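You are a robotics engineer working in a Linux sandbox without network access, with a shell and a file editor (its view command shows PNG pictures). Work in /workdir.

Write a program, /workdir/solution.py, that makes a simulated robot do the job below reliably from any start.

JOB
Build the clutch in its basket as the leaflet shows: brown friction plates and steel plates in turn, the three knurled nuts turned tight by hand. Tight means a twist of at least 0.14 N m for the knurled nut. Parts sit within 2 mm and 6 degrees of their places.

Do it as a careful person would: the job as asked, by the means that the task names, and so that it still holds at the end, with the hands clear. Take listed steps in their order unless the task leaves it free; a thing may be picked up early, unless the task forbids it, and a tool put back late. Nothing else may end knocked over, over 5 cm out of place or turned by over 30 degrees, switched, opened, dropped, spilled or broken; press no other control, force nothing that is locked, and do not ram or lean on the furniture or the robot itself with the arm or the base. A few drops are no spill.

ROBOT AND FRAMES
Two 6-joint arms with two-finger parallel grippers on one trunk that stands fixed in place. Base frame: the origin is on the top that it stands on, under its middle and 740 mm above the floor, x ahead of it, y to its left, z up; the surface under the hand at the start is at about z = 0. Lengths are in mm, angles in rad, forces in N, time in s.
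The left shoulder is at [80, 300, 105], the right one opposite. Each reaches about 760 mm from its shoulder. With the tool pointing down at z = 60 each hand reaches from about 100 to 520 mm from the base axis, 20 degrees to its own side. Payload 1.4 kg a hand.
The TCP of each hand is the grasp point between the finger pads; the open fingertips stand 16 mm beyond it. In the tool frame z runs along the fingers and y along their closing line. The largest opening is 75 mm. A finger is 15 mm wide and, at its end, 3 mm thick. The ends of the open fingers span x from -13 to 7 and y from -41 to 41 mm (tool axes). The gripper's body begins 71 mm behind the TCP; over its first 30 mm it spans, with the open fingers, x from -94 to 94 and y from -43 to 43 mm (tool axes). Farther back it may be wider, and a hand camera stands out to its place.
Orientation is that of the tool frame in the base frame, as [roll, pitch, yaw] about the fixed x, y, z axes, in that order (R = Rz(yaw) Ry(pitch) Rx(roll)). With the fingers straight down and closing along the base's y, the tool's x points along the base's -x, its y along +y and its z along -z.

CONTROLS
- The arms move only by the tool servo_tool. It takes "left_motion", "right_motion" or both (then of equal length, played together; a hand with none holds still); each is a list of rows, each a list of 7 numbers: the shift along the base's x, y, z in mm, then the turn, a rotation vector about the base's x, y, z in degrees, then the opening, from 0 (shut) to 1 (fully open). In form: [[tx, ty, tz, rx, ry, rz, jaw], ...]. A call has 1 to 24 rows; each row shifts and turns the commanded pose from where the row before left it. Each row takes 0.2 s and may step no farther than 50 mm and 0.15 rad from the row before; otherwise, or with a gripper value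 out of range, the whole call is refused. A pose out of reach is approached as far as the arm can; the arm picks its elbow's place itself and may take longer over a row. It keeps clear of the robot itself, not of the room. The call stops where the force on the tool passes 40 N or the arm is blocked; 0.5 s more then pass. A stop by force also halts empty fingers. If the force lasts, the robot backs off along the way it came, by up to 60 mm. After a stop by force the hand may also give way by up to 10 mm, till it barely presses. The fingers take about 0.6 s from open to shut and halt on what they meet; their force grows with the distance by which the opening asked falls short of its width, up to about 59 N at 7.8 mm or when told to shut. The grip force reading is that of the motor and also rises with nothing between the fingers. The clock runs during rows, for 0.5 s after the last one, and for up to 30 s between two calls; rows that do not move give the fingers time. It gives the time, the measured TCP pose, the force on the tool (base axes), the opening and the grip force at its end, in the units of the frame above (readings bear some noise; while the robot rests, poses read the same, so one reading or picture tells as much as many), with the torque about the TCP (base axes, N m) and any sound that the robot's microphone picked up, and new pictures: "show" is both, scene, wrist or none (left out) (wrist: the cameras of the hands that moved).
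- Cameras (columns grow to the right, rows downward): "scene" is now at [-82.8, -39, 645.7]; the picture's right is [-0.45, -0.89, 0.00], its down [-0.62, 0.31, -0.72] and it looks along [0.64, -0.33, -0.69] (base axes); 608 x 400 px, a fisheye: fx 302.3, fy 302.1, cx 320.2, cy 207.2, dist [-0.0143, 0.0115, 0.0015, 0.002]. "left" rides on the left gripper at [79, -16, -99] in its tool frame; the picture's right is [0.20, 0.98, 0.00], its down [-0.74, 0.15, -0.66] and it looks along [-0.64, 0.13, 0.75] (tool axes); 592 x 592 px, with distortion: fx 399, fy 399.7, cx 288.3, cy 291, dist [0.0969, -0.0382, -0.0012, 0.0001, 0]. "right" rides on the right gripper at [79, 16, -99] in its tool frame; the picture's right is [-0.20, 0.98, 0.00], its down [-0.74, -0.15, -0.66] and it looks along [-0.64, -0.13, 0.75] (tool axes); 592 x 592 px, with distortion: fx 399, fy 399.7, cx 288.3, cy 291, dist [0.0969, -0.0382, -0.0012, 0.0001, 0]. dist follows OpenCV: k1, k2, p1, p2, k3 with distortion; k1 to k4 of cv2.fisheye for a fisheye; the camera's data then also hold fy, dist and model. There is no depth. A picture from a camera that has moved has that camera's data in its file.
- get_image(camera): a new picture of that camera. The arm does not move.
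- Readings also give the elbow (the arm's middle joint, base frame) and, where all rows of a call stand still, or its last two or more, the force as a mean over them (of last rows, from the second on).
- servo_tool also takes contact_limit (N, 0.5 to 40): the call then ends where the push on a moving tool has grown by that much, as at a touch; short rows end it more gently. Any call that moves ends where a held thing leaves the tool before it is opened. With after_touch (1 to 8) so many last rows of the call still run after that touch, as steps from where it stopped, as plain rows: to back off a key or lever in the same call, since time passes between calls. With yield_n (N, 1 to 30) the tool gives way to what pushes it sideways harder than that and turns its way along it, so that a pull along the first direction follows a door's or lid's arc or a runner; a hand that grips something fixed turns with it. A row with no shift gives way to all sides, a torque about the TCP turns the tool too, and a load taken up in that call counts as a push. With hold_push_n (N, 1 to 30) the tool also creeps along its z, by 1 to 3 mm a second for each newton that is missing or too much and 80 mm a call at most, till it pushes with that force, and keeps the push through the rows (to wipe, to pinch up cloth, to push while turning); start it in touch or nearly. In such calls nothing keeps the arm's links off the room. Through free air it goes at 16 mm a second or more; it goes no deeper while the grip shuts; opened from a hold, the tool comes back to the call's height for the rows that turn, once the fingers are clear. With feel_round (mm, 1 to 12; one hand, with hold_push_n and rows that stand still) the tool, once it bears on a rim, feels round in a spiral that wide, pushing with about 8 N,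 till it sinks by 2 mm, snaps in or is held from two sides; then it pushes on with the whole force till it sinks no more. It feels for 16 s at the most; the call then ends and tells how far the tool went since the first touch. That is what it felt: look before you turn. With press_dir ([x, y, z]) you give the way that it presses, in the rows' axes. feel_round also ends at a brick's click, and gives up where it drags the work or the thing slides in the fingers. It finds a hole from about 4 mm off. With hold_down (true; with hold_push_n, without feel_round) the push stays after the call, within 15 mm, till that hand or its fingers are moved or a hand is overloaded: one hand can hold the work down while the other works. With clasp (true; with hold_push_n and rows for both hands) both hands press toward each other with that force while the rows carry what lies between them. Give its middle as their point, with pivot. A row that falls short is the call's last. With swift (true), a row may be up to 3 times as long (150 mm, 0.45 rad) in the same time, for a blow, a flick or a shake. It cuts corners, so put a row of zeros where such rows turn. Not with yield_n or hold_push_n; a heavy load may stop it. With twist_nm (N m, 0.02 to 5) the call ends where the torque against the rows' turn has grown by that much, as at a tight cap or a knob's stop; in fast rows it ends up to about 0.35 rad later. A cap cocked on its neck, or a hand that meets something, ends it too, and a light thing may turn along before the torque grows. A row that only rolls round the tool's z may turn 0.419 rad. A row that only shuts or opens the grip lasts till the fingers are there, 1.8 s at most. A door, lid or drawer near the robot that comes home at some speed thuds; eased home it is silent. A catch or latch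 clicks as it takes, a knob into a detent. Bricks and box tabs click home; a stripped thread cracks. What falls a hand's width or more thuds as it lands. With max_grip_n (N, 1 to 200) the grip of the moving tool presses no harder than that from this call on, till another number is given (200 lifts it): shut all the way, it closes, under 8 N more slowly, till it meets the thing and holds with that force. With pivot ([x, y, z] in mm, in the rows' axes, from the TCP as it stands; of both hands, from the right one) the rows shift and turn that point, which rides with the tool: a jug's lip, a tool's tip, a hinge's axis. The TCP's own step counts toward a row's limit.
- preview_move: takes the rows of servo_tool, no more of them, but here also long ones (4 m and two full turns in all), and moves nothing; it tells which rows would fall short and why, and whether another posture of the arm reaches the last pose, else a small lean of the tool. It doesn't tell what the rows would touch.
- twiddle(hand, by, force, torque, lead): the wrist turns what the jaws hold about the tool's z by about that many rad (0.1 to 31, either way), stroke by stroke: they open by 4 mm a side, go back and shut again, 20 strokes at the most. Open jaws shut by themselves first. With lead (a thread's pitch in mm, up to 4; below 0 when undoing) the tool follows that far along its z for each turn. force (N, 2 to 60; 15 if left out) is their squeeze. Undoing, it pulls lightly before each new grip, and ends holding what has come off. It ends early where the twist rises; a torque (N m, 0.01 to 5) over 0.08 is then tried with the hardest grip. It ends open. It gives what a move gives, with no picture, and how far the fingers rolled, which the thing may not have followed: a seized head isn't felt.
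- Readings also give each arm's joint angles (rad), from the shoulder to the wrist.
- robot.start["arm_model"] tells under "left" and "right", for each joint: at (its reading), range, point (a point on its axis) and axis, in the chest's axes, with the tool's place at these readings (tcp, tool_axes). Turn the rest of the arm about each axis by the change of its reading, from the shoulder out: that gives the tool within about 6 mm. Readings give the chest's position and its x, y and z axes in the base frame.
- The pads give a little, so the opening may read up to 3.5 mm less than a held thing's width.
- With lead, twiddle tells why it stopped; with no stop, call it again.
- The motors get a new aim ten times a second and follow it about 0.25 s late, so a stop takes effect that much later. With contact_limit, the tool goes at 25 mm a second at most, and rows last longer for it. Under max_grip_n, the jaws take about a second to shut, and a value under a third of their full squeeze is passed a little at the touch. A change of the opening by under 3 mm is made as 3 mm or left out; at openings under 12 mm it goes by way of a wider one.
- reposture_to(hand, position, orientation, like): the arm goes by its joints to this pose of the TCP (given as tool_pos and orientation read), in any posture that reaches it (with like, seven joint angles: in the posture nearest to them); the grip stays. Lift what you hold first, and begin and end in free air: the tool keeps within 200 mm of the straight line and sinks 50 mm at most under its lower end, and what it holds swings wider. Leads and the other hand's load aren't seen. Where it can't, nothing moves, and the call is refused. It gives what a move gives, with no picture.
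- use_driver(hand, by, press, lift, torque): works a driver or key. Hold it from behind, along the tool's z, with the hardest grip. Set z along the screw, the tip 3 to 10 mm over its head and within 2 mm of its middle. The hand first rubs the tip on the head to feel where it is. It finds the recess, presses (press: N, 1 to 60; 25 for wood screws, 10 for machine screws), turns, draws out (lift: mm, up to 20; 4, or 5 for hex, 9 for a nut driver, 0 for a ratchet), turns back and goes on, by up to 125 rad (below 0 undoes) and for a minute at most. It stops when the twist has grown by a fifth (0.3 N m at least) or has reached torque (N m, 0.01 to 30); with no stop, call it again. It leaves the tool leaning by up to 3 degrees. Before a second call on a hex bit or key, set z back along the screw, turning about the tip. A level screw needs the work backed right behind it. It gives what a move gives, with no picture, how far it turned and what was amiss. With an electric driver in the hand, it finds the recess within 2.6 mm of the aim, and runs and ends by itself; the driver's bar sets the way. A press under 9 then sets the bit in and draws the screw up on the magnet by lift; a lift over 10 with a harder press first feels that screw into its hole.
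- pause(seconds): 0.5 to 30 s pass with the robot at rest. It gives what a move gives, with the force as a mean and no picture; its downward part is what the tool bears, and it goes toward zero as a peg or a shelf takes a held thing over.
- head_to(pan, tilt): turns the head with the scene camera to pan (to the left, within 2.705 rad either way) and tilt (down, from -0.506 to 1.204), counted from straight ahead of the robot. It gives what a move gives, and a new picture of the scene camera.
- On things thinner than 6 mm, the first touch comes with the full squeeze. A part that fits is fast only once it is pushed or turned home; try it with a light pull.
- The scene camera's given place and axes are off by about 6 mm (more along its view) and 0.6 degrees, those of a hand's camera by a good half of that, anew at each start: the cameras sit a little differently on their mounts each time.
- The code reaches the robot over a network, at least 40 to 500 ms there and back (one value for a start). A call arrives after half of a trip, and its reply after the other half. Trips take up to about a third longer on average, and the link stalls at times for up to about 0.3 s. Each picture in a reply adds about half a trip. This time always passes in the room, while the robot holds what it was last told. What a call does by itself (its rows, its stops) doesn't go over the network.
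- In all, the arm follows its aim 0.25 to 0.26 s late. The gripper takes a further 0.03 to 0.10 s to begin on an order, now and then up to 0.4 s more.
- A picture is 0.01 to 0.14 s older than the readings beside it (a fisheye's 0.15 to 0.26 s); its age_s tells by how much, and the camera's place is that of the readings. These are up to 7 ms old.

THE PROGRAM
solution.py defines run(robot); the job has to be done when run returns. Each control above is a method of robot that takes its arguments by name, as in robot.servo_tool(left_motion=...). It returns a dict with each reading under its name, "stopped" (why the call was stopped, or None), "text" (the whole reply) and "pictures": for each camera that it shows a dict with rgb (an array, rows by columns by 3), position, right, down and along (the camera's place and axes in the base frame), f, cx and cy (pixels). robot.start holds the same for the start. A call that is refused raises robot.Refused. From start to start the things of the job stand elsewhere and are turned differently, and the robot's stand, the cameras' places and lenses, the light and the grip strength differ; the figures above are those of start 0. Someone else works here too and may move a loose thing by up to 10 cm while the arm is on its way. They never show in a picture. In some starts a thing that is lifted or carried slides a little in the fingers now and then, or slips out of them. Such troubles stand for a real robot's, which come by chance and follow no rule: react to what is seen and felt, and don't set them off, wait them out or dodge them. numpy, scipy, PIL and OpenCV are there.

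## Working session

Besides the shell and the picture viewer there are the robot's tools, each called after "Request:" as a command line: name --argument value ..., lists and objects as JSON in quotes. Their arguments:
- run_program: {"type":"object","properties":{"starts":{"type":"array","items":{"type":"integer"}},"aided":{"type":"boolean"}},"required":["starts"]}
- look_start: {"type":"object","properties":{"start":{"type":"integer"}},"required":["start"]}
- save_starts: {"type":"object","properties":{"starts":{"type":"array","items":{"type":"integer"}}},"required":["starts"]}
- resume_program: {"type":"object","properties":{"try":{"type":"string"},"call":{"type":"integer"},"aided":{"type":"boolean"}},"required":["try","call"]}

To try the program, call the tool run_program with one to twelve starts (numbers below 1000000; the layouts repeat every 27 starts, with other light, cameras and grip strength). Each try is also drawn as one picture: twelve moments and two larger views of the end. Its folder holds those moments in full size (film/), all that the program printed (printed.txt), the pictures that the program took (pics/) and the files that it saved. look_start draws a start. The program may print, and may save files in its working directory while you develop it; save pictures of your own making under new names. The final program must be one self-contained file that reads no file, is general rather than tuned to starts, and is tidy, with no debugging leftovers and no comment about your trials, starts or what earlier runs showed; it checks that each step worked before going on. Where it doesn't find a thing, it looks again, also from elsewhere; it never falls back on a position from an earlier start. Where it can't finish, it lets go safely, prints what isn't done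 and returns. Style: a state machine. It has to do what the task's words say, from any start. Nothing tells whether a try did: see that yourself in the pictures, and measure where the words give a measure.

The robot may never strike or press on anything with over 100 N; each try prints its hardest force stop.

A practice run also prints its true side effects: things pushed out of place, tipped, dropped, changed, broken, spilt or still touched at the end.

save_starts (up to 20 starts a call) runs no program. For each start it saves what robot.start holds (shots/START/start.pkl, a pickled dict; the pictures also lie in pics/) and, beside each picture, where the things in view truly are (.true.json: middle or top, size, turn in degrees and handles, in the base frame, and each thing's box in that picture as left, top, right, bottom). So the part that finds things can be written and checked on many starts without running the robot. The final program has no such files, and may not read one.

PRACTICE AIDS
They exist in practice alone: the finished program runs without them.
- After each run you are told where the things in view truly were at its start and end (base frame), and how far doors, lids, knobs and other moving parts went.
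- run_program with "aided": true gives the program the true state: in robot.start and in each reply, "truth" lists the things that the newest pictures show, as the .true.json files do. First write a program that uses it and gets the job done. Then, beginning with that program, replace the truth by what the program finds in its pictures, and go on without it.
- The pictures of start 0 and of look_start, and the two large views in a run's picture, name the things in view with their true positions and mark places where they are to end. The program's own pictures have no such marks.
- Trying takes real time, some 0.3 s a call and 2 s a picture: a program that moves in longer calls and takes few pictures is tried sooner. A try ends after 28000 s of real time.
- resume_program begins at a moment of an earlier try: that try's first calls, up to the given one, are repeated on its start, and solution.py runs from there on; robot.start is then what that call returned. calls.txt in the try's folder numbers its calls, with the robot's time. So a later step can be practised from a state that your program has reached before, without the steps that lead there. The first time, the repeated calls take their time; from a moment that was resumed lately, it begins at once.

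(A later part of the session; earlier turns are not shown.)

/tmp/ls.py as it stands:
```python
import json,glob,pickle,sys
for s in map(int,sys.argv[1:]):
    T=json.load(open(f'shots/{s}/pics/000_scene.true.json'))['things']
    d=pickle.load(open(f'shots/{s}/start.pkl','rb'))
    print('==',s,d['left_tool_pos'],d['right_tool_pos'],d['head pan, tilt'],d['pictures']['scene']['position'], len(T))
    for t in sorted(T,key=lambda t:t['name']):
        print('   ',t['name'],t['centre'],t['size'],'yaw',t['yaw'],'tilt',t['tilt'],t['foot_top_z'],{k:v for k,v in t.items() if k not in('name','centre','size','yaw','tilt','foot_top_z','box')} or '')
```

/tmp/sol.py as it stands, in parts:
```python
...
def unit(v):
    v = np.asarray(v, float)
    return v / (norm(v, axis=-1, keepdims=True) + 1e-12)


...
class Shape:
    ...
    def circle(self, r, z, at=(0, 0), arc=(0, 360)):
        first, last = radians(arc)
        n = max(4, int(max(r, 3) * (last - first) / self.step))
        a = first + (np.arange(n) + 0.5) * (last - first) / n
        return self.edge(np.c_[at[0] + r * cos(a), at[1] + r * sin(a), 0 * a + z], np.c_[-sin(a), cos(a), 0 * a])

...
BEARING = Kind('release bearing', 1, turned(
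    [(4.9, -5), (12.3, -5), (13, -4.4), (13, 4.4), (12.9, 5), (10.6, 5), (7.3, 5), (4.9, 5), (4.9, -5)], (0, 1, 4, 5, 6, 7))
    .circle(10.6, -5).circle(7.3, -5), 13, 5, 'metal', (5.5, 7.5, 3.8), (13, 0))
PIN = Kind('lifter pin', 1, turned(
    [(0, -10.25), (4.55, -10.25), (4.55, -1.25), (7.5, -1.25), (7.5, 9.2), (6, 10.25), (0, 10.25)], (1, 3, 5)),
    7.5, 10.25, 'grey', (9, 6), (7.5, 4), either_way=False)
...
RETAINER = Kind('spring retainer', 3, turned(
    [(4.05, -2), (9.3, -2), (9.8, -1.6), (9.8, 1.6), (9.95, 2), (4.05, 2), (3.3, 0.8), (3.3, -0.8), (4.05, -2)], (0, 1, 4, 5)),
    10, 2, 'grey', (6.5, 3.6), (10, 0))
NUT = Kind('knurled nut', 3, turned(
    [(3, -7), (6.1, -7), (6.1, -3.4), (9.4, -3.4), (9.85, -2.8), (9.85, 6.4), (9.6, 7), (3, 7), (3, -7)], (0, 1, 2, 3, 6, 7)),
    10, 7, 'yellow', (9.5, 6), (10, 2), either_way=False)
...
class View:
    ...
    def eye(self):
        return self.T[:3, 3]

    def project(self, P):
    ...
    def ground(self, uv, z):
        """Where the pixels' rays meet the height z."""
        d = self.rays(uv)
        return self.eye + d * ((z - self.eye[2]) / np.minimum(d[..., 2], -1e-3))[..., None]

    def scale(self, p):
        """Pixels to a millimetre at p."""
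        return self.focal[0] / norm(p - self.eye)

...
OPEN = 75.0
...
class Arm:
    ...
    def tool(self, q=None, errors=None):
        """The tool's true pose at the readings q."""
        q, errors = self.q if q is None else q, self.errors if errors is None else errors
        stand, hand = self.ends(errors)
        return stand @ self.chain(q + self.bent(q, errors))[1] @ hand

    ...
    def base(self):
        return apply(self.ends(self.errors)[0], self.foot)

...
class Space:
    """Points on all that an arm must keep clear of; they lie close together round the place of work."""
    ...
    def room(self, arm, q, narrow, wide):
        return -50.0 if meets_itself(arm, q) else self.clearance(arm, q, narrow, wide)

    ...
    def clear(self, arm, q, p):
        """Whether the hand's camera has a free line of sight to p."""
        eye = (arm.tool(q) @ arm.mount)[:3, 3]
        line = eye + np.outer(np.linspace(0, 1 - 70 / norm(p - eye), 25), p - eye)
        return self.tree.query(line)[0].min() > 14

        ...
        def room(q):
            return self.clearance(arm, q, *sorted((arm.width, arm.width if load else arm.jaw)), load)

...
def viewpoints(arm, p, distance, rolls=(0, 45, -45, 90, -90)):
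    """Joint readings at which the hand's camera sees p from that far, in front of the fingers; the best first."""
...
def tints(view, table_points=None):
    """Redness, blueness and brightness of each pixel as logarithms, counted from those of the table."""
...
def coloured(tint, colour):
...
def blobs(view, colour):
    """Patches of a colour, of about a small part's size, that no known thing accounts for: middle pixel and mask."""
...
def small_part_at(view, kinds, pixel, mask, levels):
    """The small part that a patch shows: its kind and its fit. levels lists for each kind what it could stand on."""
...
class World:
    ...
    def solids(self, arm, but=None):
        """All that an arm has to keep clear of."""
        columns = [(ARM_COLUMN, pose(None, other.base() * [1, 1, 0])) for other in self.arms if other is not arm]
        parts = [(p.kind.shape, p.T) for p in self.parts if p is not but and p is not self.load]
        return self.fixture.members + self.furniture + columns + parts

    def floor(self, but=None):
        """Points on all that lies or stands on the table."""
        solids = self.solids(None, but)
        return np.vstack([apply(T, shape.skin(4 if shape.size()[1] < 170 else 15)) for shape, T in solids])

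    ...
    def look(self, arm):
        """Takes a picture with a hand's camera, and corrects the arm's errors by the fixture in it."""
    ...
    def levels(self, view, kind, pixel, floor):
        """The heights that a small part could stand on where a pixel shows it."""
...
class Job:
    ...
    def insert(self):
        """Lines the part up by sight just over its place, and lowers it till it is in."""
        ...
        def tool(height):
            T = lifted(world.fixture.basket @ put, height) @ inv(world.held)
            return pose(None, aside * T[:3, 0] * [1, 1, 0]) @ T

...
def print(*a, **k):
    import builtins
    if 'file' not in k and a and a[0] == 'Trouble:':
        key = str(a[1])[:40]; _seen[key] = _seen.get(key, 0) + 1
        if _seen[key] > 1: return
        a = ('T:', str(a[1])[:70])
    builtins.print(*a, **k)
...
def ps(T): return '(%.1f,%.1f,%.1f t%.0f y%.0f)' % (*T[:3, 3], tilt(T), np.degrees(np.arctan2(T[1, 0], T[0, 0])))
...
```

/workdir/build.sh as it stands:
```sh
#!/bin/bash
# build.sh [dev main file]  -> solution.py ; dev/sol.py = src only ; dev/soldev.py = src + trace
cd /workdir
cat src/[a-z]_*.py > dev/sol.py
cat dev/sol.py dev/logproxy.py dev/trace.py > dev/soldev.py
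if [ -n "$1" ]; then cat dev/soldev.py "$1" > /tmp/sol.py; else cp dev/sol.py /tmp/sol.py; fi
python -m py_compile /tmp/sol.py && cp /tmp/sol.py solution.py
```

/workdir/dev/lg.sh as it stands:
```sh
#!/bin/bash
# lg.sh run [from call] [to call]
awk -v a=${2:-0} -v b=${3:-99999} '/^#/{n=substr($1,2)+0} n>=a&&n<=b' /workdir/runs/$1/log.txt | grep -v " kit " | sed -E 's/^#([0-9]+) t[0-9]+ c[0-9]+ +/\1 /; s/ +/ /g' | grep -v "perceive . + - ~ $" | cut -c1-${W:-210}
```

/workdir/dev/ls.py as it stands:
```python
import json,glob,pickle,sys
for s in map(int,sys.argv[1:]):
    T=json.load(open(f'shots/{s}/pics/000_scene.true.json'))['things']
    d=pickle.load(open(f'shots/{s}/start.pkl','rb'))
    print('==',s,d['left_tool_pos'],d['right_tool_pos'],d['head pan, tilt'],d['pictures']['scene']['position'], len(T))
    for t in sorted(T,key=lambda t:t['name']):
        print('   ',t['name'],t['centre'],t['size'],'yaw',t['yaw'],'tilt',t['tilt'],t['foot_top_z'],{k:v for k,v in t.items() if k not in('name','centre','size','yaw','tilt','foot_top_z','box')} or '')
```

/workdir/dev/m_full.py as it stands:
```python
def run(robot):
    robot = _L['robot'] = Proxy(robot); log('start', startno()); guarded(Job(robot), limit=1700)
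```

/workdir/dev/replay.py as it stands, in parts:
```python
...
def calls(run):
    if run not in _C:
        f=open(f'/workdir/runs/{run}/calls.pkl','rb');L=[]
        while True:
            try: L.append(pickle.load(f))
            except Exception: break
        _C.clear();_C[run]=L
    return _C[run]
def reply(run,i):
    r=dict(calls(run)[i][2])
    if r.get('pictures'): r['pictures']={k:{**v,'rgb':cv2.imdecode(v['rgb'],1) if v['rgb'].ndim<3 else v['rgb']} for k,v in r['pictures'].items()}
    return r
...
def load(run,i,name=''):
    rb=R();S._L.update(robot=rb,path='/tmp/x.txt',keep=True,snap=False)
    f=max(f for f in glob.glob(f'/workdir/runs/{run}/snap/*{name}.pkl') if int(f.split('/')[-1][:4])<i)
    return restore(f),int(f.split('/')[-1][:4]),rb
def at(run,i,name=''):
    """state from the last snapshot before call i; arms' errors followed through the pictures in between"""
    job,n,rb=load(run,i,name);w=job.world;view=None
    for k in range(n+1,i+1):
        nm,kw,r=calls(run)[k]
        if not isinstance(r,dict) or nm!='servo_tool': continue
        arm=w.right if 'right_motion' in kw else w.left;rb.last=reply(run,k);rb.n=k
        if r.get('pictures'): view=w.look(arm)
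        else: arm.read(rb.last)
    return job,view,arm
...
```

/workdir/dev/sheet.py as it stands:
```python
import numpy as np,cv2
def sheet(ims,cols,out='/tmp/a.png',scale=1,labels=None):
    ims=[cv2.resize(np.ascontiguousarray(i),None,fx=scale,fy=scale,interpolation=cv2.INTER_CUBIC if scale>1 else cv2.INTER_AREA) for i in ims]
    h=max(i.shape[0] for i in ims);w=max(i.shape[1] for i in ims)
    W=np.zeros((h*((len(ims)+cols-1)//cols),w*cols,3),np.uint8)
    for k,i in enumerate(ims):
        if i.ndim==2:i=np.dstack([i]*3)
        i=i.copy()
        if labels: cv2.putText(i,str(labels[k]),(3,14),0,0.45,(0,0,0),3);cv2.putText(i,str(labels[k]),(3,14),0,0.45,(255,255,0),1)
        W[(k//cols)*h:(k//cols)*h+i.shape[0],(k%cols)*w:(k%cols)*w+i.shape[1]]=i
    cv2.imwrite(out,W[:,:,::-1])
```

```bash
cd /workdir && W=230 dev/lg.sh 018_start11 | grep -v "kit " | head -70
```

```text
0 start 11
0 == prepare 
9 perceive r + PP(8.9,-270.0,19.6 t0 y3)s1.4 S(29.8,-165.0,13.6 t0 y20)s1.4 spr(113.0,-29.5,13.9 t1 y-0)s1.1 nut(149.9,-38.9,7.0 t0 y0)s1.0 - ~ 
11 perceive r + S(30.2,165.1,12.6 t0 y12)s1.3 F(29.3,304.0,14.8 t1 y42)s0.6 F(-110.1,305.2,13.8 t0 y48)s0.7 nut(108.7,21.0,7.0 t0 y-0)s1.2 ret(134.0,114.6,22.0 t0 y0)s1.2 pin(146.3,226.1,10.2 t49 y-128)s0.4 - ~ 
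13 perceive r + spr(228.7,326.4,13.9 t0 y-0)s1.2 ret(140.3,216.7,16.8 t1 y-0)s1.5 - ~ 
15 perceive r + nut(252.7,-223.4,7.0 t0 y-0)s1.2 - ~ 
17 perceive r + S(-110.0,-304.9,13.5 t0 y4)s1.2 - ~ 
19 perceive r + F(-109.0,-165.1,12.5 t0 y54)s1.2 F(-164.9,62.3,1.5 t0 y59)s0.9 bear(-131.2,-62.2,5.0 t0 y0)s1.4 - ~ 
21 perceive r + spr(-17.0,411.1,15.9 t19 y86)s1.4 - ~ 
23 perceive r + ret(134.5,164.3,22.0 t0 y-0)s1.2 - ~ 
27 == choose
27 == inspect ret(140.3,216.7,16.8 t1 y-0)s1.5 
27 plan ret(140.3,216.7,16.8 t1 y-0)s1.5 r cost 8.1 slant 30 w20 held [ 4.5 0. 15.59] q [ 0.88 0.8 1.11 0.63 1.6 -0.09] -> spot (-50.0,110.0,2.0 t0 y62)
29 perceive r + - ~ ret(134.9,215.1,22.0 t1 y-0)s1.9
29 == grasp ret(134.9,215.1,22.0 t1 y-0)s1.9 
35 grip 0 -> 18.6 tool (132.8,212.7,36.4 t149 y-130)
37 weigh True 0.52 [-0.1 -0.0 -0.1|-0.1 1.5 0.1] part (134.6,214.1,64.3 t1 y50) w18.6 F [-1.3 -0.6 -1.3] 
37 == carry 
38 == put_down 
39 weigh True 0.57 [-0.1 0.4 0.1|1.7 -0.6 -1.0] part (-68.4,106.7,45.6 t2 y65) w18.6 F [0.5 2.1 0.5] 
41 grip 29 -> 28.6 tool (-71.8,109.2,19.4 t148 y-116)
43 perceive r + - ret(-70.0,110.0,2.0 t0 y65)s1.1 ~ 
43 == choose
43 == inspect pin(146.3,226.1,10.2 t49 y-128)s0.4 
45 perceive r + - ~ F(30.3,305.3,13.6 t0 y42)s0.8
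45 plan pin(146.3,226.1,10.2 t49 y-128)s0.4 l cost 23.9 slant 49 w15 held [10.53 0. 18.41] q [ 0.55 0.67 1.32 1.16 1.57 -1.26] -> spot (-50.0,110.0,10.2 t0 y-42)
55 perceive l + - spr(112.7,-30.2,14.0 t0 y-0)s1.6 ret(134.7,114.4,22.0 t0 y-0)s1.0 ~ S(29.4,164.4,12.5 t1 y12)s1.2
60 plan pin(146.3,226.1,10.2 t49 y-128)s0.4 l cost 23.9 slant 49 w15 held [10.53 0. 18.41] q [ 0.55 0.65 1.35 1.14 1.56 -1.23] -> spot (-50.0,110.0,10.2 t0 y-43)
70 plan pin(146.3,226.1,10.2 t49 y-128)s0.4 l cost 23.9 slant 49 w15 held [10.53 0. 18.41] q [ 0.55 0.65 1.35 1.14 1.56 -1.23] -> spot (-50.0,110.0,10.2 t0 y-43)
70 !! TROUBLE the lifter pin does not show well enough
70 == recover 
70 == choose
70 == inspect pin(146.3,226.1,10.2 t49 y-128)s0.4 
72 plan pin(146.3,226.1,10.2 t49 y-128)s0.4 l cost 23.9 slant 49 w15 held [10.53 0. 18.41] q [ 0.55 0.65 1.35 1.14 1.56 -1.23] -> spot (-50.0,110.0,10.2 t0 y-43)
82 plan pin(146.3,226.1,10.2 t49 y-128)s0.4 l cost 23.9 slant 49 w15 held [10.53 0. 18.41] q [ 0.55 0.65 1.35 1.14 1.56 -1.23] -> spot (-50.0,110.0,10.2 t0 y-43)
92 plan pin(146.3,226.1,10.2 t49 y-128)s0.4 l cost 23.9 slant 49 w15 held [10.53 0. 18.41] q [ 0.55 0.65 1.35 1.14 1.56 -1.23] -> spot (-50.0,110.0,10.2 t0 y-43)
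92 !! TROUBLE the lifter pin does not show well enough
92 == recover 
92 == choose
92 == inspect pin(146.3,226.1,10.2 t49 y-128)s0.4 
94 plan pin(146.3,226.1,10.2 t49 y-128)s0.4 l cost 23.9 slant 49 w15 held [10.53 0. 18.41] q [ 0.55 0.65 1.35 1.14 1.56 -1.23] -> spot (-50.0,110.0,10.2 t0 y-43)
104 plan pin(146.3,226.1,10.2 t49 y-128)s0.4 l cost 23.9 slant 49 w15 held [10.53 0. 18.41] q [ 0.55 0.65 1.35 1.15 1.56 -1.23] -> spot (-50.0,110.0,10.2 t0 y-43)
114 plan pin(146.3,226.1,10.2 t49 y-128)s0.4 l cost 23.9 slant 49 w15 held [10.53 0. 18.41] q [ 0.55 0.65 1.35 1.15 1.56 -1.23] -> spot (-50.0,110.0,10.2 t0 y-43)
114 !! TROUBLE the lifter pin does not show well enough
114 == recover 
114 == choose
114 == finish 
115 parts PP(9.5,-270.5,19.0 t1 y2)s1.3 S(29.8,-165.0,13.6 t0 y20)s1.4 nut(149.8,-39.2,7.0 t1 y-0)s1.4 S(29.6,164.5,12.6 t1 y12)s1.2 F(30.1,305.2,13.7 t1 y42)s0.8 F(-109.9,304.8,13.6 t0 y48)s2.1 nut(108.7,19.2,7.0 t2 y0)s1.2 pin(1
```

```bash
cd /workdir && python /tmp/ls.py 11 19 9 | cut -c1-220 | head -60; cat dev/crop.py; cat dev/ptest.py | head -60
```

```text
== 11 [396.9, 297.4, 111.4] [398.8, -297.3, 119.0] [0.143, 0.785] [-75.4  12.2 644. ] 16
    clutch spring [519.0, 227.0, 14.0] [17.0, 17.0, 28.0] yaw 23.0 tilt 0 [0.0, 28.0] 
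    clutch spring [273.0, 314.0, 14.0] [17.0, 17.0, 28.0] yaw -9.0 tilt 0 [0.0, 28.0] 
    clutch spring [403.0, -130.0, 14.0] [17.0, 17.0, 28.0] yaw 94.0 tilt 0 [0.0, 28.0] 
    friction plate [125.0, -38.0, 2.0] [115.0, 107.0, 3.0] yaw -91.0 tilt 0 [0.0, 3.0] 
    friction plate [180.0, -265.0, 14.0] [115.0, 107.0, 3.0] yaw -96.0 tilt 0 [12.0, 15.0] 
    friction plate [180.0, 205.0, 14.0] [115.0, 107.0, 3.0] yaw -102.0 tilt 0 [12.0, 15.0] 
    friction plate [320.0, 205.0, 14.0] [115.0, 107.0, 3.0] yaw -108.0 tilt 0 [12.0, 15.0] 
    knurled nut [440.0, -139.0, 7.0] [20.0, 20.0, 14.0] yaw 74.0 tilt 0 [0.0, 14.0] 
    knurled nut [399.0, -79.0, 7.0] [20.0, 20.0, 14.0] yaw 77.0 tilt 0 [0.0, 14.0] 
    knurled nut [545.0, -323.0, 7.0] [20.0, 20.0, 14.0] yaw 42.0 tilt 0 [0.0, 14.0] 
    lifter pin [384.0, -449.0, 7.0] [15.0, 15.0, 20.0] yaw -90.0 tilt 90 [-1.0, 16.0] 
    pressure plate [299.0, -370.0, 20.0] [102.0, 102.0, 20.0] yaw -87.0 tilt 0 [10.0, 30.0] 
    release bearing [159.0, -162.0, 5.0] [26.0, 26.0, 10.0] yaw -21.0 tilt 0 [0.0, 10.0] 
    steel clutch plate [180.0, -405.0, 13.0] [102.0, 102.0, 2.0] yaw -86.0 tilt 0 [12.0, 14.0] 
    steel clutch plate [320.0, 65.0, 13.0] [102.0, 102.0, 2.0] yaw -78.0 tilt 0 [12.0, 14.0] 
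    steel clutch plate [320.0, -265.0, 13.0] [102.0, 102.0, 2.0] yaw -70.0 tilt 0 [12.0, 14.0] 
== 19 [305.6, 297.0, 127.1] [397.9, -296.9, 119.8] [-0.272, 0.815] [-79.2 -22.6 641.4] 16
    clutch basket [417.0, -219.0, 55.0] [127.0, 127.0, 95.0] yaw -45.0 tilt 0 [7.0, 102.0] 
    clutch spring [147.0, 148.0, 14.0] [17.0, 17.0, 28.0] yaw 99.0 tilt 0 [0.0, 28.0] 
    clutch spring [74.0, 108.0, 14.0] [17.0, 17.0, 28.0] yaw -48.0 tilt 0 [0.0, 28.0] 
    clutch spring [316.0, 170.0, 14.0] [17.0, 17.0, 28.0] yaw -89.0 tilt 0 [0.0, 28.0] 
    friction plate [220.0, -232.0, 3.0] [115.0, 107.0, 3.0] yaw -52.0 tilt 2 [-1.0, 8.0] 
    friction plate [456.0, -415.0, 14.0] [115.0, 107.0, 3.0] yaw -51.0 tilt 0 [12.0, 15.0] 
    friction plate [124.0, -81.0, 14.0] [115.0, 107.0, 3.0] yaw -57.0 tilt 0 [12.0, 15.0] 
    friction plate [223.0, 18.0, 14.0] [115.0, 107.0, 3.0] yaw -63.0 tilt 0 [12.0, 15.0] 
    knurled nut [679.0, -274.0, 19.0] [20.0, 20.0, 14.0] yaw 152.0 tilt 0 [12.0, 26.0] 
    knurled nut [758.0, -247.0, 7.0] [20.0, 20.0, 14.0] yaw 58.0 tilt 0 [0.0, 14.0] 
    lifter pin [795.0, -350.0, 7.0] [15.0, 15.0, 20.0] yaw 136.0 tilt 90 [-1.0, 16.0] 
    pressure plate [730.0, -433.0, 16.0] [102.0, 102.0, 20.0] yaw 47.0 tilt 7 [0.0, 33.0] 
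    release bearing [331.0, -410.0, 5.0] [26.0, 26.0, 10.0] yaw -152.0 tilt 0 [0.0, 10.0] 
    steel clutch plate [555.0, -513.0, 13.0] [102.0, 102.0, 2.0] yaw -41.0 tilt 0 [12.0, 14.0] 
    steel clutch plate [322.0, -81.0, 13.0] [102.0, 102.0, 2.0] yaw -33.0 tilt 0 [12.0, 14.0] 
    steel clutch plate [555.0, -315.0, 13.0] [102.0, 102.0, 2.0] yaw -25.0 tilt 0 [12.0, 14.0] 
== 9 [396.5, 297.5, 113.9] [397.8, -297.1, 121.1] [0.124, 0.836] [-77.8  10.2 639.6] 16
    clutch basket [290.0, -100.0, 55.0] [127.0, 127.0, 95.0] yaw -90.0 tilt 0 [7.0, 102.0] 
    clutch spring [369.0, 378.0, 14.0] [17.0, 17.0, 28.0] yaw 145.0 tilt 0 [0.0, 28.0] 
    clutch spring [541.0, 158.0, 14.0] [17.0, 17.0, 28.0] yaw 76.0 tilt 0 [0.0, 28.0] 
    clutch spring [557.0, 330.0, 14.0] [17.0, 17.0, 28.0] yaw -155.0 tilt 0 [0.0, 28.0] 
    friction plate [180.0, 65.0, 14.0] [115.0, 107.0, 3.0] yaw -90.0 tilt 0 [12.0, 15.0] 
    friction plate [180.0, -265.0, 14.0] [115.0, 107.0, 3.0] yaw -96.0 tilt 0 [12.0, 15.0] 
    friction plate [180.0, 205.0, 14.0] [115.0, 107.0, 3.0] yaw -102.0 tilt 0 [12.0, 15.0] 
    friction plate [320.0, 205.0, 14.0] [115.0, 107.0, 3.0] yaw -108.0 tilt 0 [12.0, 15.0] 
    knurled nut [425.0, -130.0, 7.0] [20.0, 20.0, 14.0] yaw 98.0 tilt 0 [0.0, 14.0] 
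    knurled nut [390.0, -276.0, 10.0] [20.0, 20.0, 14.0] yaw 32.0 tilt 90 [-4.0, 24.0] 
    knurled nut [425.0, -315.0, 17.0] [20.0, 20.0, 14.0] yaw -90.0 tilt 0 [10.0, 24.0] 
    pressure plate [272.0, -346.0, 19.0] [102.0, 102.0, 20.0] yaw 65.0 tilt 11 [-4.0, 42.0] 
    release bearing [404.0, -56.0, 5.0] [26.0, 26.0, 10.0] yaw -1.0 tilt 0 [0.0, 10.0] 
    steel clutch plate [180.0, -405.0, 13.0] [102.0, 102.0, 2.0] yaw -86.0 tilt 0 [12.0, 14.0] 
    steel clutch plate [320.0, 65.0, 13.0] [102.0, 102.0, 2.0] yaw -78.0 tilt 0 [12.0, 14.0] 
    steel clutch plate [320.0, -265.0, 13.0] [102.0, 102.0, 2.0] yaw -70.0 tilt 0 [12.0, 14.0] 
"""crop.py RUN [-w] calls... : crops at the fingers (or whole pictures with -w)"""
import sys; sys.path.insert(0,'/workdir/dev')
import pickle,cv2
from sheet import sheet
a=sys.argv[2:];whole='-w' in a;want=[int(x) for x in a if x!='-w']
f=open(f'/workdir/runs/{sys.argv[1]}/calls.pkl','rb');ims={};i=0
while i<=max(want):
    n,kw,r=pickle.load(f)
    if i in want:
        p=cv2.imdecode(list(r['pictures'].values())[0]['rgb'],1)[::-1,::-1];ims[i]=p if whole else p[230:450,180:420]
    i+=1
sheet([ims[i] for i in want],3 if whole else 4,scale=.85 if whole else 1.6,labels=want)
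import sys,pickle,os,time; sys.path.insert(0,'/workdir/dev')
import soldev as S; from soldev import *
from lay import things,SH
from sheet import sheet
KN={v:k for k,v in SHORT.items()}
BASK={0:(290,-200),22:(290,-200),26:(290,-200),13:(290,-150),18:(290,-150),20:(290,-150),6:(290,-300)}
EXTRA={0:[('nut',526,-416,7)],12:[('pin',350,-508,10)],16:[('nut',658,-358,7)],19:[('nut',474,-114,7)],23:[('pin',421,-533,10)],14:[('bear',310,-507,5)],8:[('S',180,-405,13)]}
def truth(n):
    n%=27;rot_=n in(4,5,7,10,14,15,16,19,24);K=inv(pose(rz(pi/4),(417,-219,0)) if rot_ else pose(None,(*BASK.get(n,(290,-100)),0)))
    T=[(SH[t['name']],apply(K,t['centre']),t['tilt']) for t in things(n) if t['name'] in SH]+[(e[0],apply(K,e[1:]),0) for e in EXTRA.get(n,[])]
    return [t for t in T if t[0]!='ret']+[('ret',np.array([135,y,22.]),0) for y in(115,165,215)]
def setup(run):
    d=pickle.load(open(f'/tmp/views/{run}.pkl','rb'))
    class R: start=d['start'];n=0;last={}
    S._L.update(robot=R,path='/tmp/pt_%s.txt'%run,f=None);w=World(R);st=d['stand']
    w.furniture=[(WALL,pose()),(BINS,pose()),(POLE,st),(LEAFLET,d['leaflet'])]
    for a in w.arms: a.stand=st;w.furniture.append((ARM_PLATE,st@pose(None,a.foot*[1,1,0])))
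    def use(v):
        a=w.right if v['hand']=='right' else w.left;a.mount=v['mount'];a.width=v['width'];a.tool=lambda *x,**k:v['tool'];R.n=v['i']
        def look(arm): view=View(v['pic']);w.stage(view,arm);return view
        w.look=look;return a
    return w,d['views'],use
COL={FRICTION:(0,255,0),STEEL:(0,255,0),PRESSURE:(0,255,255),BEARING:(255,0,255),PIN:(255,128,0),RETAINER:(0,128,255),NUT:(0,0,255),SPRING:(0,255,0)}
def picture(w,view,scale=1):
    img=cv2.resize(view.rgb,None,fx=scale,fy=scale,interpolation=cv2.INTER_CUBIC)
    for p in w.parts:
        if view.framed(view.project(p.p),-60): draw(view,p.kind.shape,p.T,img,scale,COL[p.kind],p)
    return img[::-1,::-1]
def compare(w,n):
    T=truth(n);left=list(w.parts);miss=[];bad=[]
    for k,p,t in T:
        m=min((q for q in left if SHORT[q.kind]==k),key=lambda q:norm(q.p-p),default=None)
        if m is None or norm(m.p-p)>15: miss.append('%s(%d,%d,%d t%d)'%(k,*p,t));continue
        left.remove(m);tt=tilt(m.T);f=lambda a:min(a,180-a) if m.kind.either_way else a
        if norm(m.p-p)>3.5 or abs(f(tt)-f(t))>8: bad.append('%s(%d,%d,%d t%d) off %s t%d'%(k,*p,t,(m.p-p).round(0),tt))
    return 'MISS '+' '.join(miss)+' | BAD '+' '.join(bad)+' | EXTRA '+' '.join(SHORT[q.kind]+'(%d,%d,%d t%d)'%(*q.p,tilt(q.T)) for q in left)
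def test(run,keep=False):
    w,views,use=setup(run);ims=[];t=time.process_time();V=[]
    for v in views[3:]:
        view=w.perceive(use(v));V.append(view)
        if keep: ims.append(picture(w,view))
    n=int(run.split('start')[1]);print(n,'%.1fs/pic'%((time.process_time()-t)/len(V)),compare(w,n),flush=True)
    return w,V,ims,views[3:]
if __name__=='__main__':
    for n in sys.argv[1:]: test(n if 'start' in n else f'012_start{n}')
```

```bash
cd /workdir && cat > /tmp/t1.py <<'E'
import sys; sys.path.insert(0,'/workdir/dev')
from replay import *
run='018_start11'
ims=[];labs=[]
for i in range(1,45):
    c=calls(run)[i]
    if isinstance(c[2],dict) and c[2].get('pictures'):
        r=reply(run,i)
        if i in (9,15,17,25,43,19):
            ims.append(list(r['pictures'].values())[0]['rgb'][::-1,::-1]);labs.append(i)
sheet(ims,3,scale=.85,labels=labs)
E
python /tmp/t1.py
```

```text
(no output)
```

View /tmp/a.png

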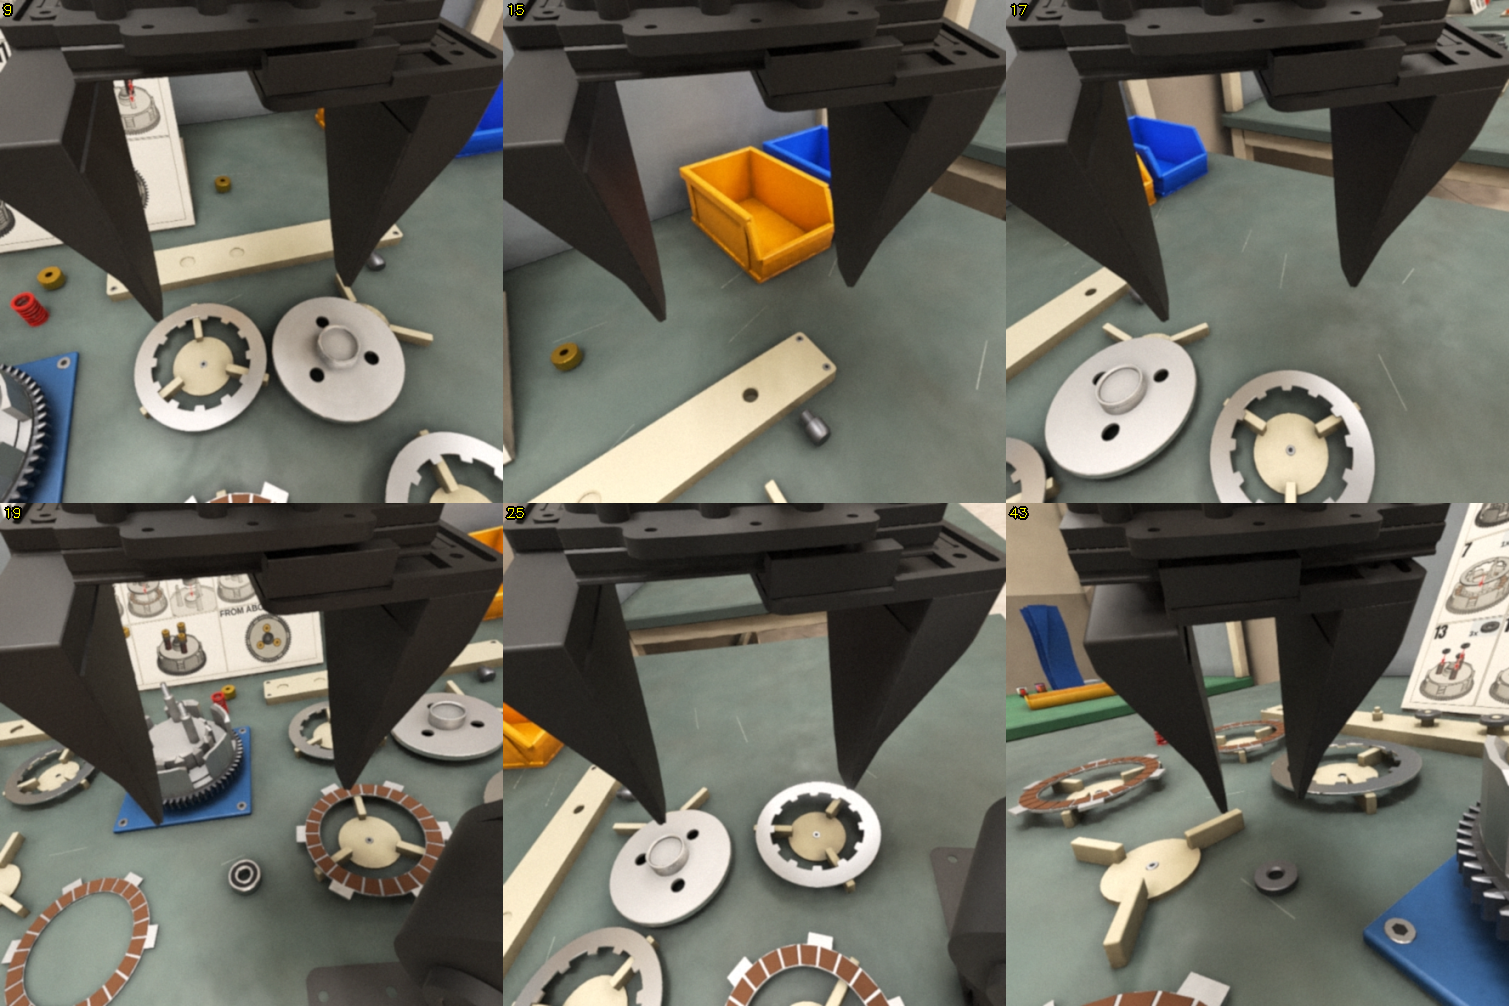

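```bash
cd /workdir && ls runs/018_start11/snap | head; cat > /tmp/t2.py <<'E'
import sys; sys.path.insert(0,'/workdir/dev')
from replay import *
import replay
def first(run,i):
    """view at call i before the first snapshot: use arm errors of the first snapshot"""
    job,n,rb=load(run,10000 if False else int(sorted(glob.glob(f'/workdir/runs/{run}/snap/*'))[0].split('/')[-1][:4])+1);w=job.world
    kw=calls(run)[i][1];arm=w.right if 'right_motion' in kw else w.left
    rb.last=reply(run,i);rb.n=i
    return job,w.look(arm),arm
if __name__=='__main__':
    job,view,arm=first('018_start11',15);w=job.world;floor=w.floor()
    for pixel,mask in blobs(view,'metal'):
        print('blob',pixel,mask.sum(),view.ground(pixel,7).round(0))
        for kind in (BEARING,PIN,RETAINER):
            k,f=small_part_at(view,[kind],pixel,mask,{kind:w.levels(view,kind,pixel,floor)});print('  ',k.name,'%.2f'%f.score,f.count,ps(f.T))
    t=tints(view);m=coloured(t,'metal')
    u,v=view.project(np.array([94,-349,7.])).astype(int)
    c=lambda im:cv2.resize(im[v-40:v+40,u-40:u+40],None,fx=5,fy=5,interpolation=cv2.INTER_NEAREST)
    ims=[c(view.rgb),c(np.uint8(np.dstack([m]*3))*255)]
    job,view,arm=at('018_start11',43);w=job.world;floor=w.floor()
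    for pixel,mask in blobs(view,'metal'):
        print('blob',pixel,mask.sum(),view.ground(pixel,7).round(0))
        for kind in (BEARING,PIN,RETAINER):
            k,f=small_part_at(view,[kind],pixel,mask,{kind:w.levels(view,kind,pixel,floor)});print('  ',k.name,'%.2f'%f.score,f.count,ps(f.T))
    t=tints(view);m=coloured(t,'metal')
    u,v=view.project(np.array([-70,110,2.])).astype(int)
    ims+=[c(view.rgb),c(np.uint8(np.dstack([m]*3))*255)]
    sheet(ims,4)
E
./build.sh dev/m_full.py; python /tmp/t2.py
```

```text
0027_choose.pkl
0043_choose.pkl
0070_choose.pkl
0070_recover.pkl
0092_choose.pkl
0092_recover.pkl
0114_choose.pkl
0114_recover.pkl
blob [507.04  21.4 ] 394 [ 153. -211.    7.]
   release bearing 0.00 0 (146.1,-211.8,5.0 t0 y0)
   lifter pin 0.00 64 (146.1,-215.6,10.3 t0 y0)
   spring retainer 0.00 0 (152.9,-203.7,2.0 t0 y0)
blob [403.68  30.5 ] 723 [ 125. -255.    7.]
   release bearing 0.00 0 (126.3,-255.0,5.0 t0 y0)
   lifter pin 0.00 73 (115.2,-255.3,10.2 t0 y0)
   spring retainer 0.00 0 (127.7,-254.8,2.0 t0 y0)
blob [225.63  90.74] 838 [  94. -349.    7.]
   release bearing 0.18 301 (90.8,-343.0,9.3 t33 y-119)
   lifter pin 0.43 128 (93.6,-346.3,7.1 t89 y163)
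   spring retainer 0.32 123 (94.7,-348.6,8.6 t73 y-122)
blob [274.04 151.7 ] 1659 [-73. 108.   7.]
   release bearing 0.22 324 (-71.5,109.3,8.5 t116 y62)
   lifter pin 0.34 108 (-75.1,102.5,12.1 t58 y-172)
   spring retainer 0.42 123 (-69.7,113.2,2.0 t1 y-0)
```

View /tmp/a.png

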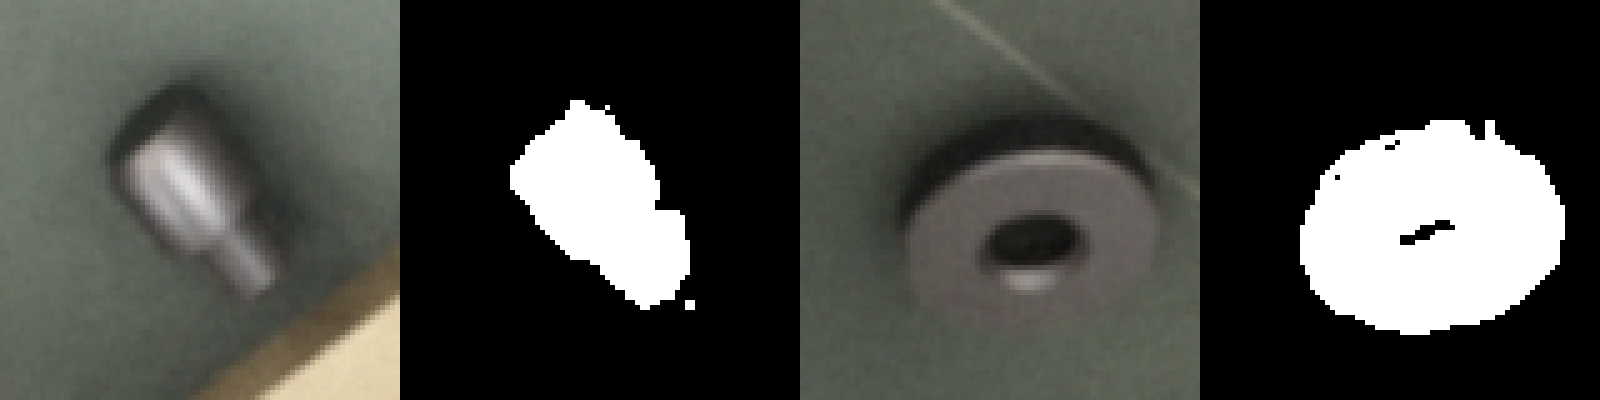

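```bash
cd /workdir && W=200 dev/lg.sh 018_start19 | grep -v "kit " | grep -n -i "pin\|rak" | head -50; ls /tmp/views | wc -l
```

```text
3:10 perceive r + PP(71.0,-375.2,15.3 t7 y92)s1.1 S(30.3,-165.3,12.7 t0 y20)s1.0 nut(165.6,-238.3,7.0 t0 y0)s0.7 nut(219.0,-259.1,7.0 t0 y0)s1.1 pin(166.0,-343.1,10.2 t0 y-0)s0.7 - ~ 
11:30 perceive r + nut(145.6,-223.2,19.0 t1 y0)s1.8 - ~ pin(164.2,-339.9,10.2 t0 y0)s0.8
12:32 perceive r + - ~ pin(168.8,-343.2,10.2 t0 y0)s0.8
13:34 perceive r + - ~ nut(219.5,-260.4,7.0 t1 y-0)s1.2 pin(166.7,-347.1,10.2 t0 y0)s0.9
17:36 perceive r + - pin(166.7,-347.1,10.2 t0 y0)s0.9 ~ 
32:49 == rake nut(157.5,-242.4,7.0 t1 y-0)s0.6TRUE(221.3,-260.9,7.0 t0 y13 z[0.0, 14.0]) 
33:49 raking ('(163.2,-249.8,20.6 t130 y-133)', '(162.5,-229.8,20.6 t130 y-133)', array([ 0.11, 0.89, 1.31, 0.02, 1.63, -1.54]))
38:57 == rake nut(156.8,-222.4,7.0 t1 y-0)s0.0TRUE(221.3,-260.9,7.0 t0 y13 z[0.0, 14.0]) 
39:57 raking ('(162.5,-229.8,20.6 t130 y-132)', '(178.7,-151.5,20.6 t130 y-132)', array([ 0.13, 0.83, 1.42, -0.04, 1.63, -1.53]))
45:66 perceive r + pin(169.5,-357.7,8.3 t95 y-177)s0.9 - ~ PP(69.6,-375.4,15.9 t7 y93)s2.6
57:80 perceive r + - pin(169.5,-357.7,8.3 t95 y-177)s0.9 ~ 
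60:80 == rake nut(220.0,-259.7,6.7 t2 y-0)s2.2TRUE(221.3,-260.9,7.0 t0 y13 z[0.0, 14.0]) 
61:80 raking ('(228.1,-264.1,20.6 t130 y49)', '(184.0,-226.4,20.6 t130 y49)', array([-0. , 1.19, 0.71, 0.32, 1.49, 1.5 ]))
77:108 perceive r + pin(166.8,-347.3,10.2 t0 y0)s0.8 - ~ 
79:108 == inspect pin(166.8,-347.3,10.2 t0 y0)s0.8TRUE(174.7,-359.9,7.0 t90 y91 z[-1.0, 16.0]) 
80:110 plan pin(166.8,-347.3,10.2 t0 y0)s0.8 None
81:110 == make_room pin(166.8,-347.3,10.2 t0 y0)s0.8TRUE(174.7,-359.9,7.0 t90 y91 z[-1.0, 16.0]) 
82:110 == rake pin(166.8,-347.3,10.2 t0 y0)s0.8TRUE(174.7,-359.9,7.0 t90 y91 z[-1.0, 16.0]) 
83:110 raking ('(168.4,-351.6,27.3 t124 y-139)', '(176.6,-223.9,27.3 t124 y-139)', array([-0. , 1.24, 0.67, 0.2 , 1.62, -1.55]))
84:115 == inspect pin(175.0,-219.6,10.2 t0 y0)s0.0TRUE(175.4,-357.8,7.0 t90 y91 z[-3.0, 18.0]) 
85:117 perceive r + - pin(175.0,-219.6,10.2 t0 y0)s0.0 ~ 
99:135 perceive r + pin(168.5,-340.8,10.2 t0 y-0)s1.0 - ~ 
101:135 == inspect pin(168.5,-340.8,10.2 t0 y-0)s1.0TRUE(175.4,-357.8,7.0 t90 y91 z[-3.0, 18.0]) 
102:137 perceive r + pin(165.7,-339.0,10.2 t0 y0)s1.2 - pin(168.5,-340.8,10.2 t0 y-0)s1.0 ~ 
104:137 == inspect pin(165.7,-339.0,10.2 t0 y0)s1.2TRUE(175.4,-357.8,7.0 t90 y91 z[-3.0, 18.0]) 
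105:137 plan pin(165.7,-339.0,10.2 t0 y0)s1.2 None
106:139 perceive r + - ~ pin(163.8,-336.5,10.2 t0 y-0)s1.1
107:139 plan pin(163.8,-336.5,10.2 t0 y-0)s1.1 None
108:139 == make_room pin(163.8,-336.5,10.2 t0 y-0)s1.1TRUE(175.4,-357.8,7.0 t90 y91 z[-3.0, 18.0]) 
109:139 == rake pin(163.8,-336.5,10.2 t0 y-0)s1.1TRUE(175.4,-357.8,7.0 t90 y91 z[-3.0, 18.0]) 
110:139 raking ('(167.6,-341.0,27.1 t130 y-123)', '(60.6,-270.7,27.1 t130 y-123)', array([-0.05, 1.21, 0.66, 0.36, 1.37, -1.75]))
111:145 == inspect pin(56.8,-266.2,10.2 t0 y-0)s0.0TRUE(175.4,-357.8,7.0 t90 y91 z[-3.0, 18.0]) 
112:147 perceive r + - pin(56.8,-266.2,10.2 t0 y-0)s0.0 ~ 
13
```

```bash
cd /workdir && cat > /tmp/t3.py <<'E'
import sys; sys.path.insert(0,'/workdir/dev')
from replay import *
ims=[];labs=[]
for i in (49,57,66,110,137,139):
    job,view,arm=at('018_start19',i)
    p=np.array([175,-359,7.]);u,v=view.project(p).astype(int)
    im=view.rgb.copy();cv2.circle(im,(int(u),int(v)),30,(255,0,0),1)
    for q in job.world.parts:
        if q.kind is NUT:
            u,v=view.project(q.p).astype(int);cv2.circle(im,(int(u),int(v)),3,(0,0,255),1)
    print(i,'scale %.2f'%view.scale(p),'eye',view.eye.round(0),arm.q.round(2))
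    ims.append(im[::-1,::-1]);labs.append(i)
sheet(ims,3,scale=.85,labels=labs)
E
python /tmp/t3.py
```

```text
Traceback (most recent call last):
  File "/tmp/t3.py", line 10, in <module>
    u,v=view.project(q.p).astype(int);cv2.circle(im,(int(u),int(v)),3,(0,0,255),1)
                                      ~~~~~~~~~~^^^^^^^^^^^^^^^^^^^^^^^^^^^^^^^^^^
cv2.error: OpenCV(4.12.0) :-1: error: (-5:Bad argument) in function 'circle'
> Overload resolution failed:
>  - Can't parse 'center'. Sequence item with index 0 has a wrong type
>  - Can't parse 'center'. Sequence item with index 0 has a wrong type
```

```bash
cd /workdir && sed -i 's/u,v=view.project(q.p).astype(int)/u,v=view.project(q.p).clip(-99,999).astype(int)/; s/u,v=view.project(p).astype(int)/u,v=view.project(p).clip(-99,999).astype(int)/' /tmp/t3.py && python /tmp/t3.py
```

```text
49 scale 1.45 eye [ 116. -119.  127.] [-0.07  0.89  0.9   0.68  1.5   0.94]
57 scale 1.36 eye [  54. -110.  103.] [ 0.05  0.94  0.74  0.78  1.56 -0.02]
66 scale 2.08 eye [  30. -246.   61.] [-0.2   1.    0.82  0.3   1.65  0.18]
110 scale 1.62 eye [  38. -174.   93.] [-0.06  0.9   0.87  0.5   1.57 -0.01]
137 scale 1.59 eye [  40. -167.   93.] [-0.06  0.86  0.93  0.46  1.56 -0.01]
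139 scale 1.59 eye [  36. -166.   85.] [-0.06  0.86  0.97  0.44  1.56 -0.02]
```

View /tmp/a.png

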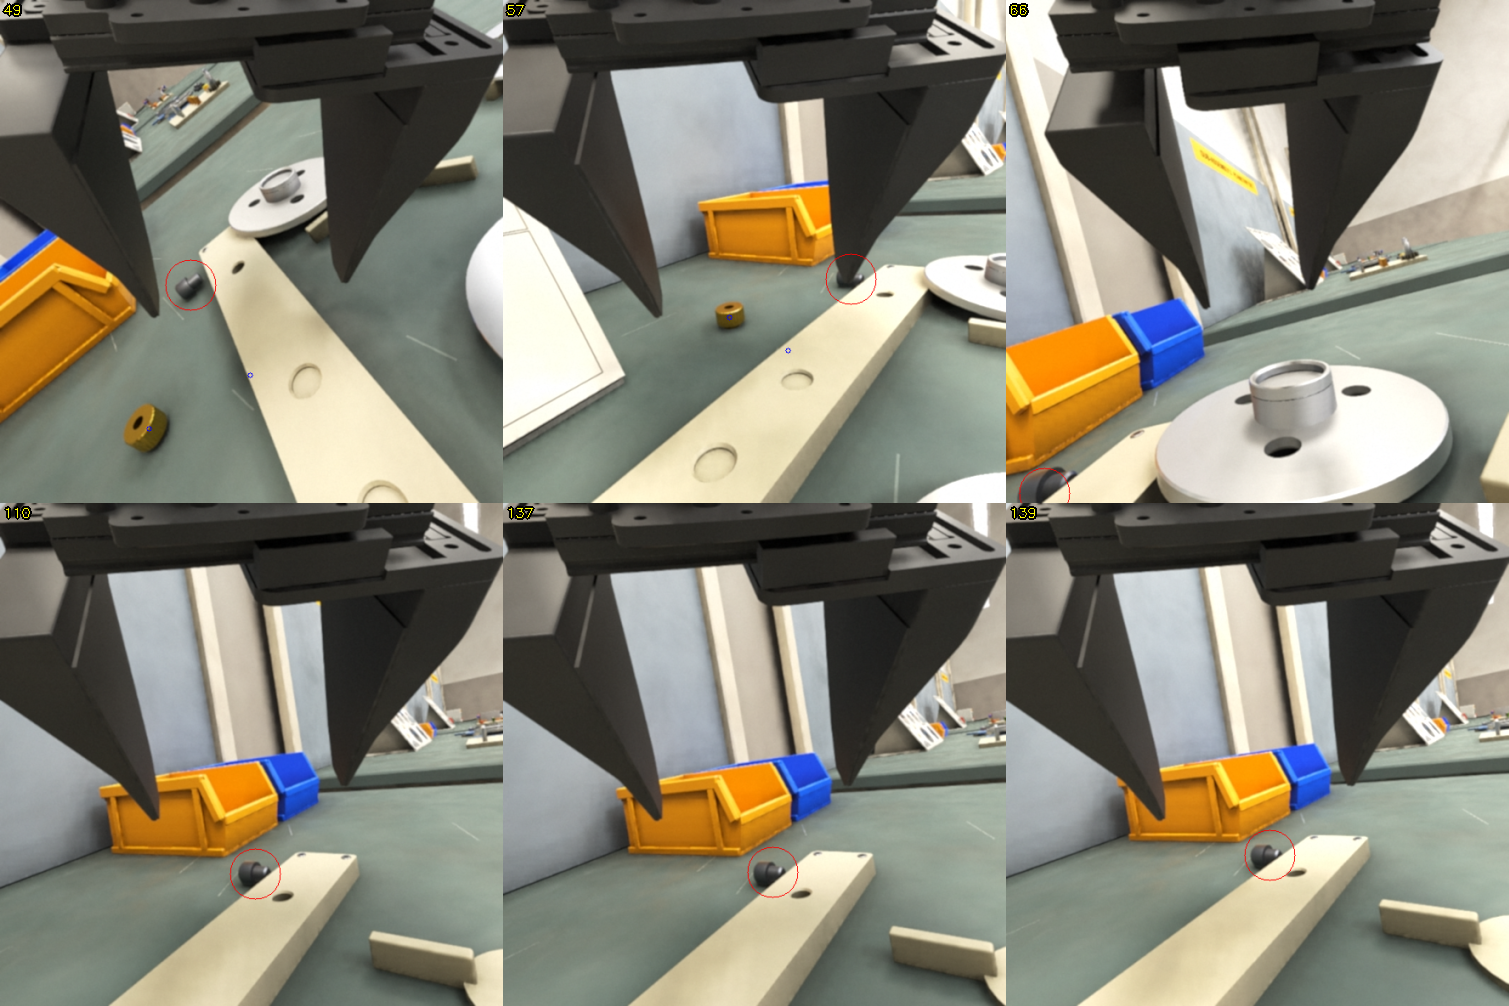

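```bash
cd /workdir && cat > /tmp/t4.py <<'E'
import sys; sys.path.insert(0,'/workdir/dev')
from replay import *
job,view,arm=at('018_start19',110);w=job.world
p=np.array([175,-359,7.]);print('r',norm((p-arm.base())[:2]))
space=Space(w.solids(arm))
for d in (180,230,300):
  for roll in (0,30,-30,60,-60,90,-90,110,-110):
    out=[]
    for q in viewpoints(arm,p,d,[roll]):
        eye=(arm.tool(q)@arm.mount)[:3,3];out.append('%d°r%d%s'%(np.degrees(np.arcsin(unit(eye-p)[2])),space.room(arm,q,OPEN,OPEN),'' if space.clear(arm,q,p) else 'x'))
    print(d,roll,out)
E
python /tmp/t4.py
```

```text
r 725.2080361548079
180 0 ['8°r-5x']
180 30 ['8°r-3x']
180 -30 ['12°r5x']
180 60 ['14°r-2x']
180 -60 ['21°r-2']
180 90 ['34°r-1', '23°r-6']
180 -90 ['42°r-2', '32°r-6']
180 110 ['41°r-2', '30°r-9']
180 -110 ['50°r-3', '39°r-7']
230 0 ['20°r35', '8°r1x']
230 30 ['20°r22', '8°r0x']
230 -30 ['24°r25', '12°r9x']
230 60 ['25°r17', '14°r3x']
230 -60 ['32°r23', '21°r12']
230 90 ['34°r19', '23°r6']
230 -90 ['42°r23', '32°r8']
230 110 ['41°r27', '30°r9']
230 -110 ['50°r24', '39°r9']
300 0 ['20°r89', '8°r12x']
300 30 ['20°r75', '8°r7x']
300 -30 ['24°r82', '12°r19x']
300 60 ['25°r72', '14°r19x']
300 -60 ['32°r83', '21°r28']
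300 90 ['34°r80', '23°r28']
300 -90 ['42°r94', '32°r43']
300 110 ['51°r117', '41°r89', '30°r28']
300 -110 ['50°r101', '39°r72']
```

```bash
cd /workdir && W=200 dev/lg.sh 018_start9 | grep -v "kit " | grep -i "nut" | head -12; ls runs/018_start9/snap | head -20; cat dev/ed.py
```

```text
9 perceive r + S(29.9,-164.9,13.6 t1 y20)s1.2 PP(-18.1,-246.9,18.6 t11 y34)s1.0 nut(135.2,-29.5,7.0 t0 y-0)s1.1 nut(101.8,-177.6,9.3 t38 y135)s1.3 nut(134.2,-214.9,17.0 t0 y-0)s1.1 - ~ 
23 perceive r + F(-109.3,-164.8,12.0 t1 y54)s0.8 - ~ nut(98.6,-176.6,9.3 t39 y136)s1.0
27 perceive r + nut(100.5,-174.7,10.0 t91 y-23)s1.5 - nut(97.5,-177.2,9.3 t38 y136)s1.2 ~ nut(134.6,-212.7,17.0 t0 y0)s1.2
29 == inspect nut(100.5,-174.7,10.0 t91 y-23)s1.5TRUE(100.0,-176.0,10.0 t90 y32 z[-4.0, 24.0]) 
29 plan nut(100.5,-174.7,10.0 t91 y-23)s1.5 None
31 perceive r + - ~ nut(134.8,-214.8,17.0 t0 y0)s1.8
31 plan nut(100.6,-176.5,9.9 t91 y5)s2.2 None
31 == make_room nut(100.6,-176.5,9.9 t91 y5)s2.2TRUE(100.0,-176.0,10.0 t90 y32 z[-4.0, 24.0]) 
54 == inspect nut(100.6,-176.5,9.9 t91 y5)s2.2TRUE(100.0,-176.0,10.0 t90 y32 z[-4.0, 24.0]) 
54 plan nut(100.6,-176.5,9.9 t91 y5)s2.2 None
57 plan nut(100.6,-176.8,10.0 t92 y-24)s2.2 None
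57 == make_room nut(100.6,-176.8,10.0 t92 y-24)s2.2TRUE(100.0,-176.0,10.0 t90 y32 z[-4.0, 24.0]) 
0029_choose.pkl
0044_choose.pkl
0054_choose.pkl
0072_choose.pkl
0089_choose.pkl
0105_choose.pkl
def sub(f,a,b,c=1):
    f='/workdir/'+f; s=open(f).read(); assert a in s,(f,a); open(f,'w').write(s.replace(a,b,c))
```

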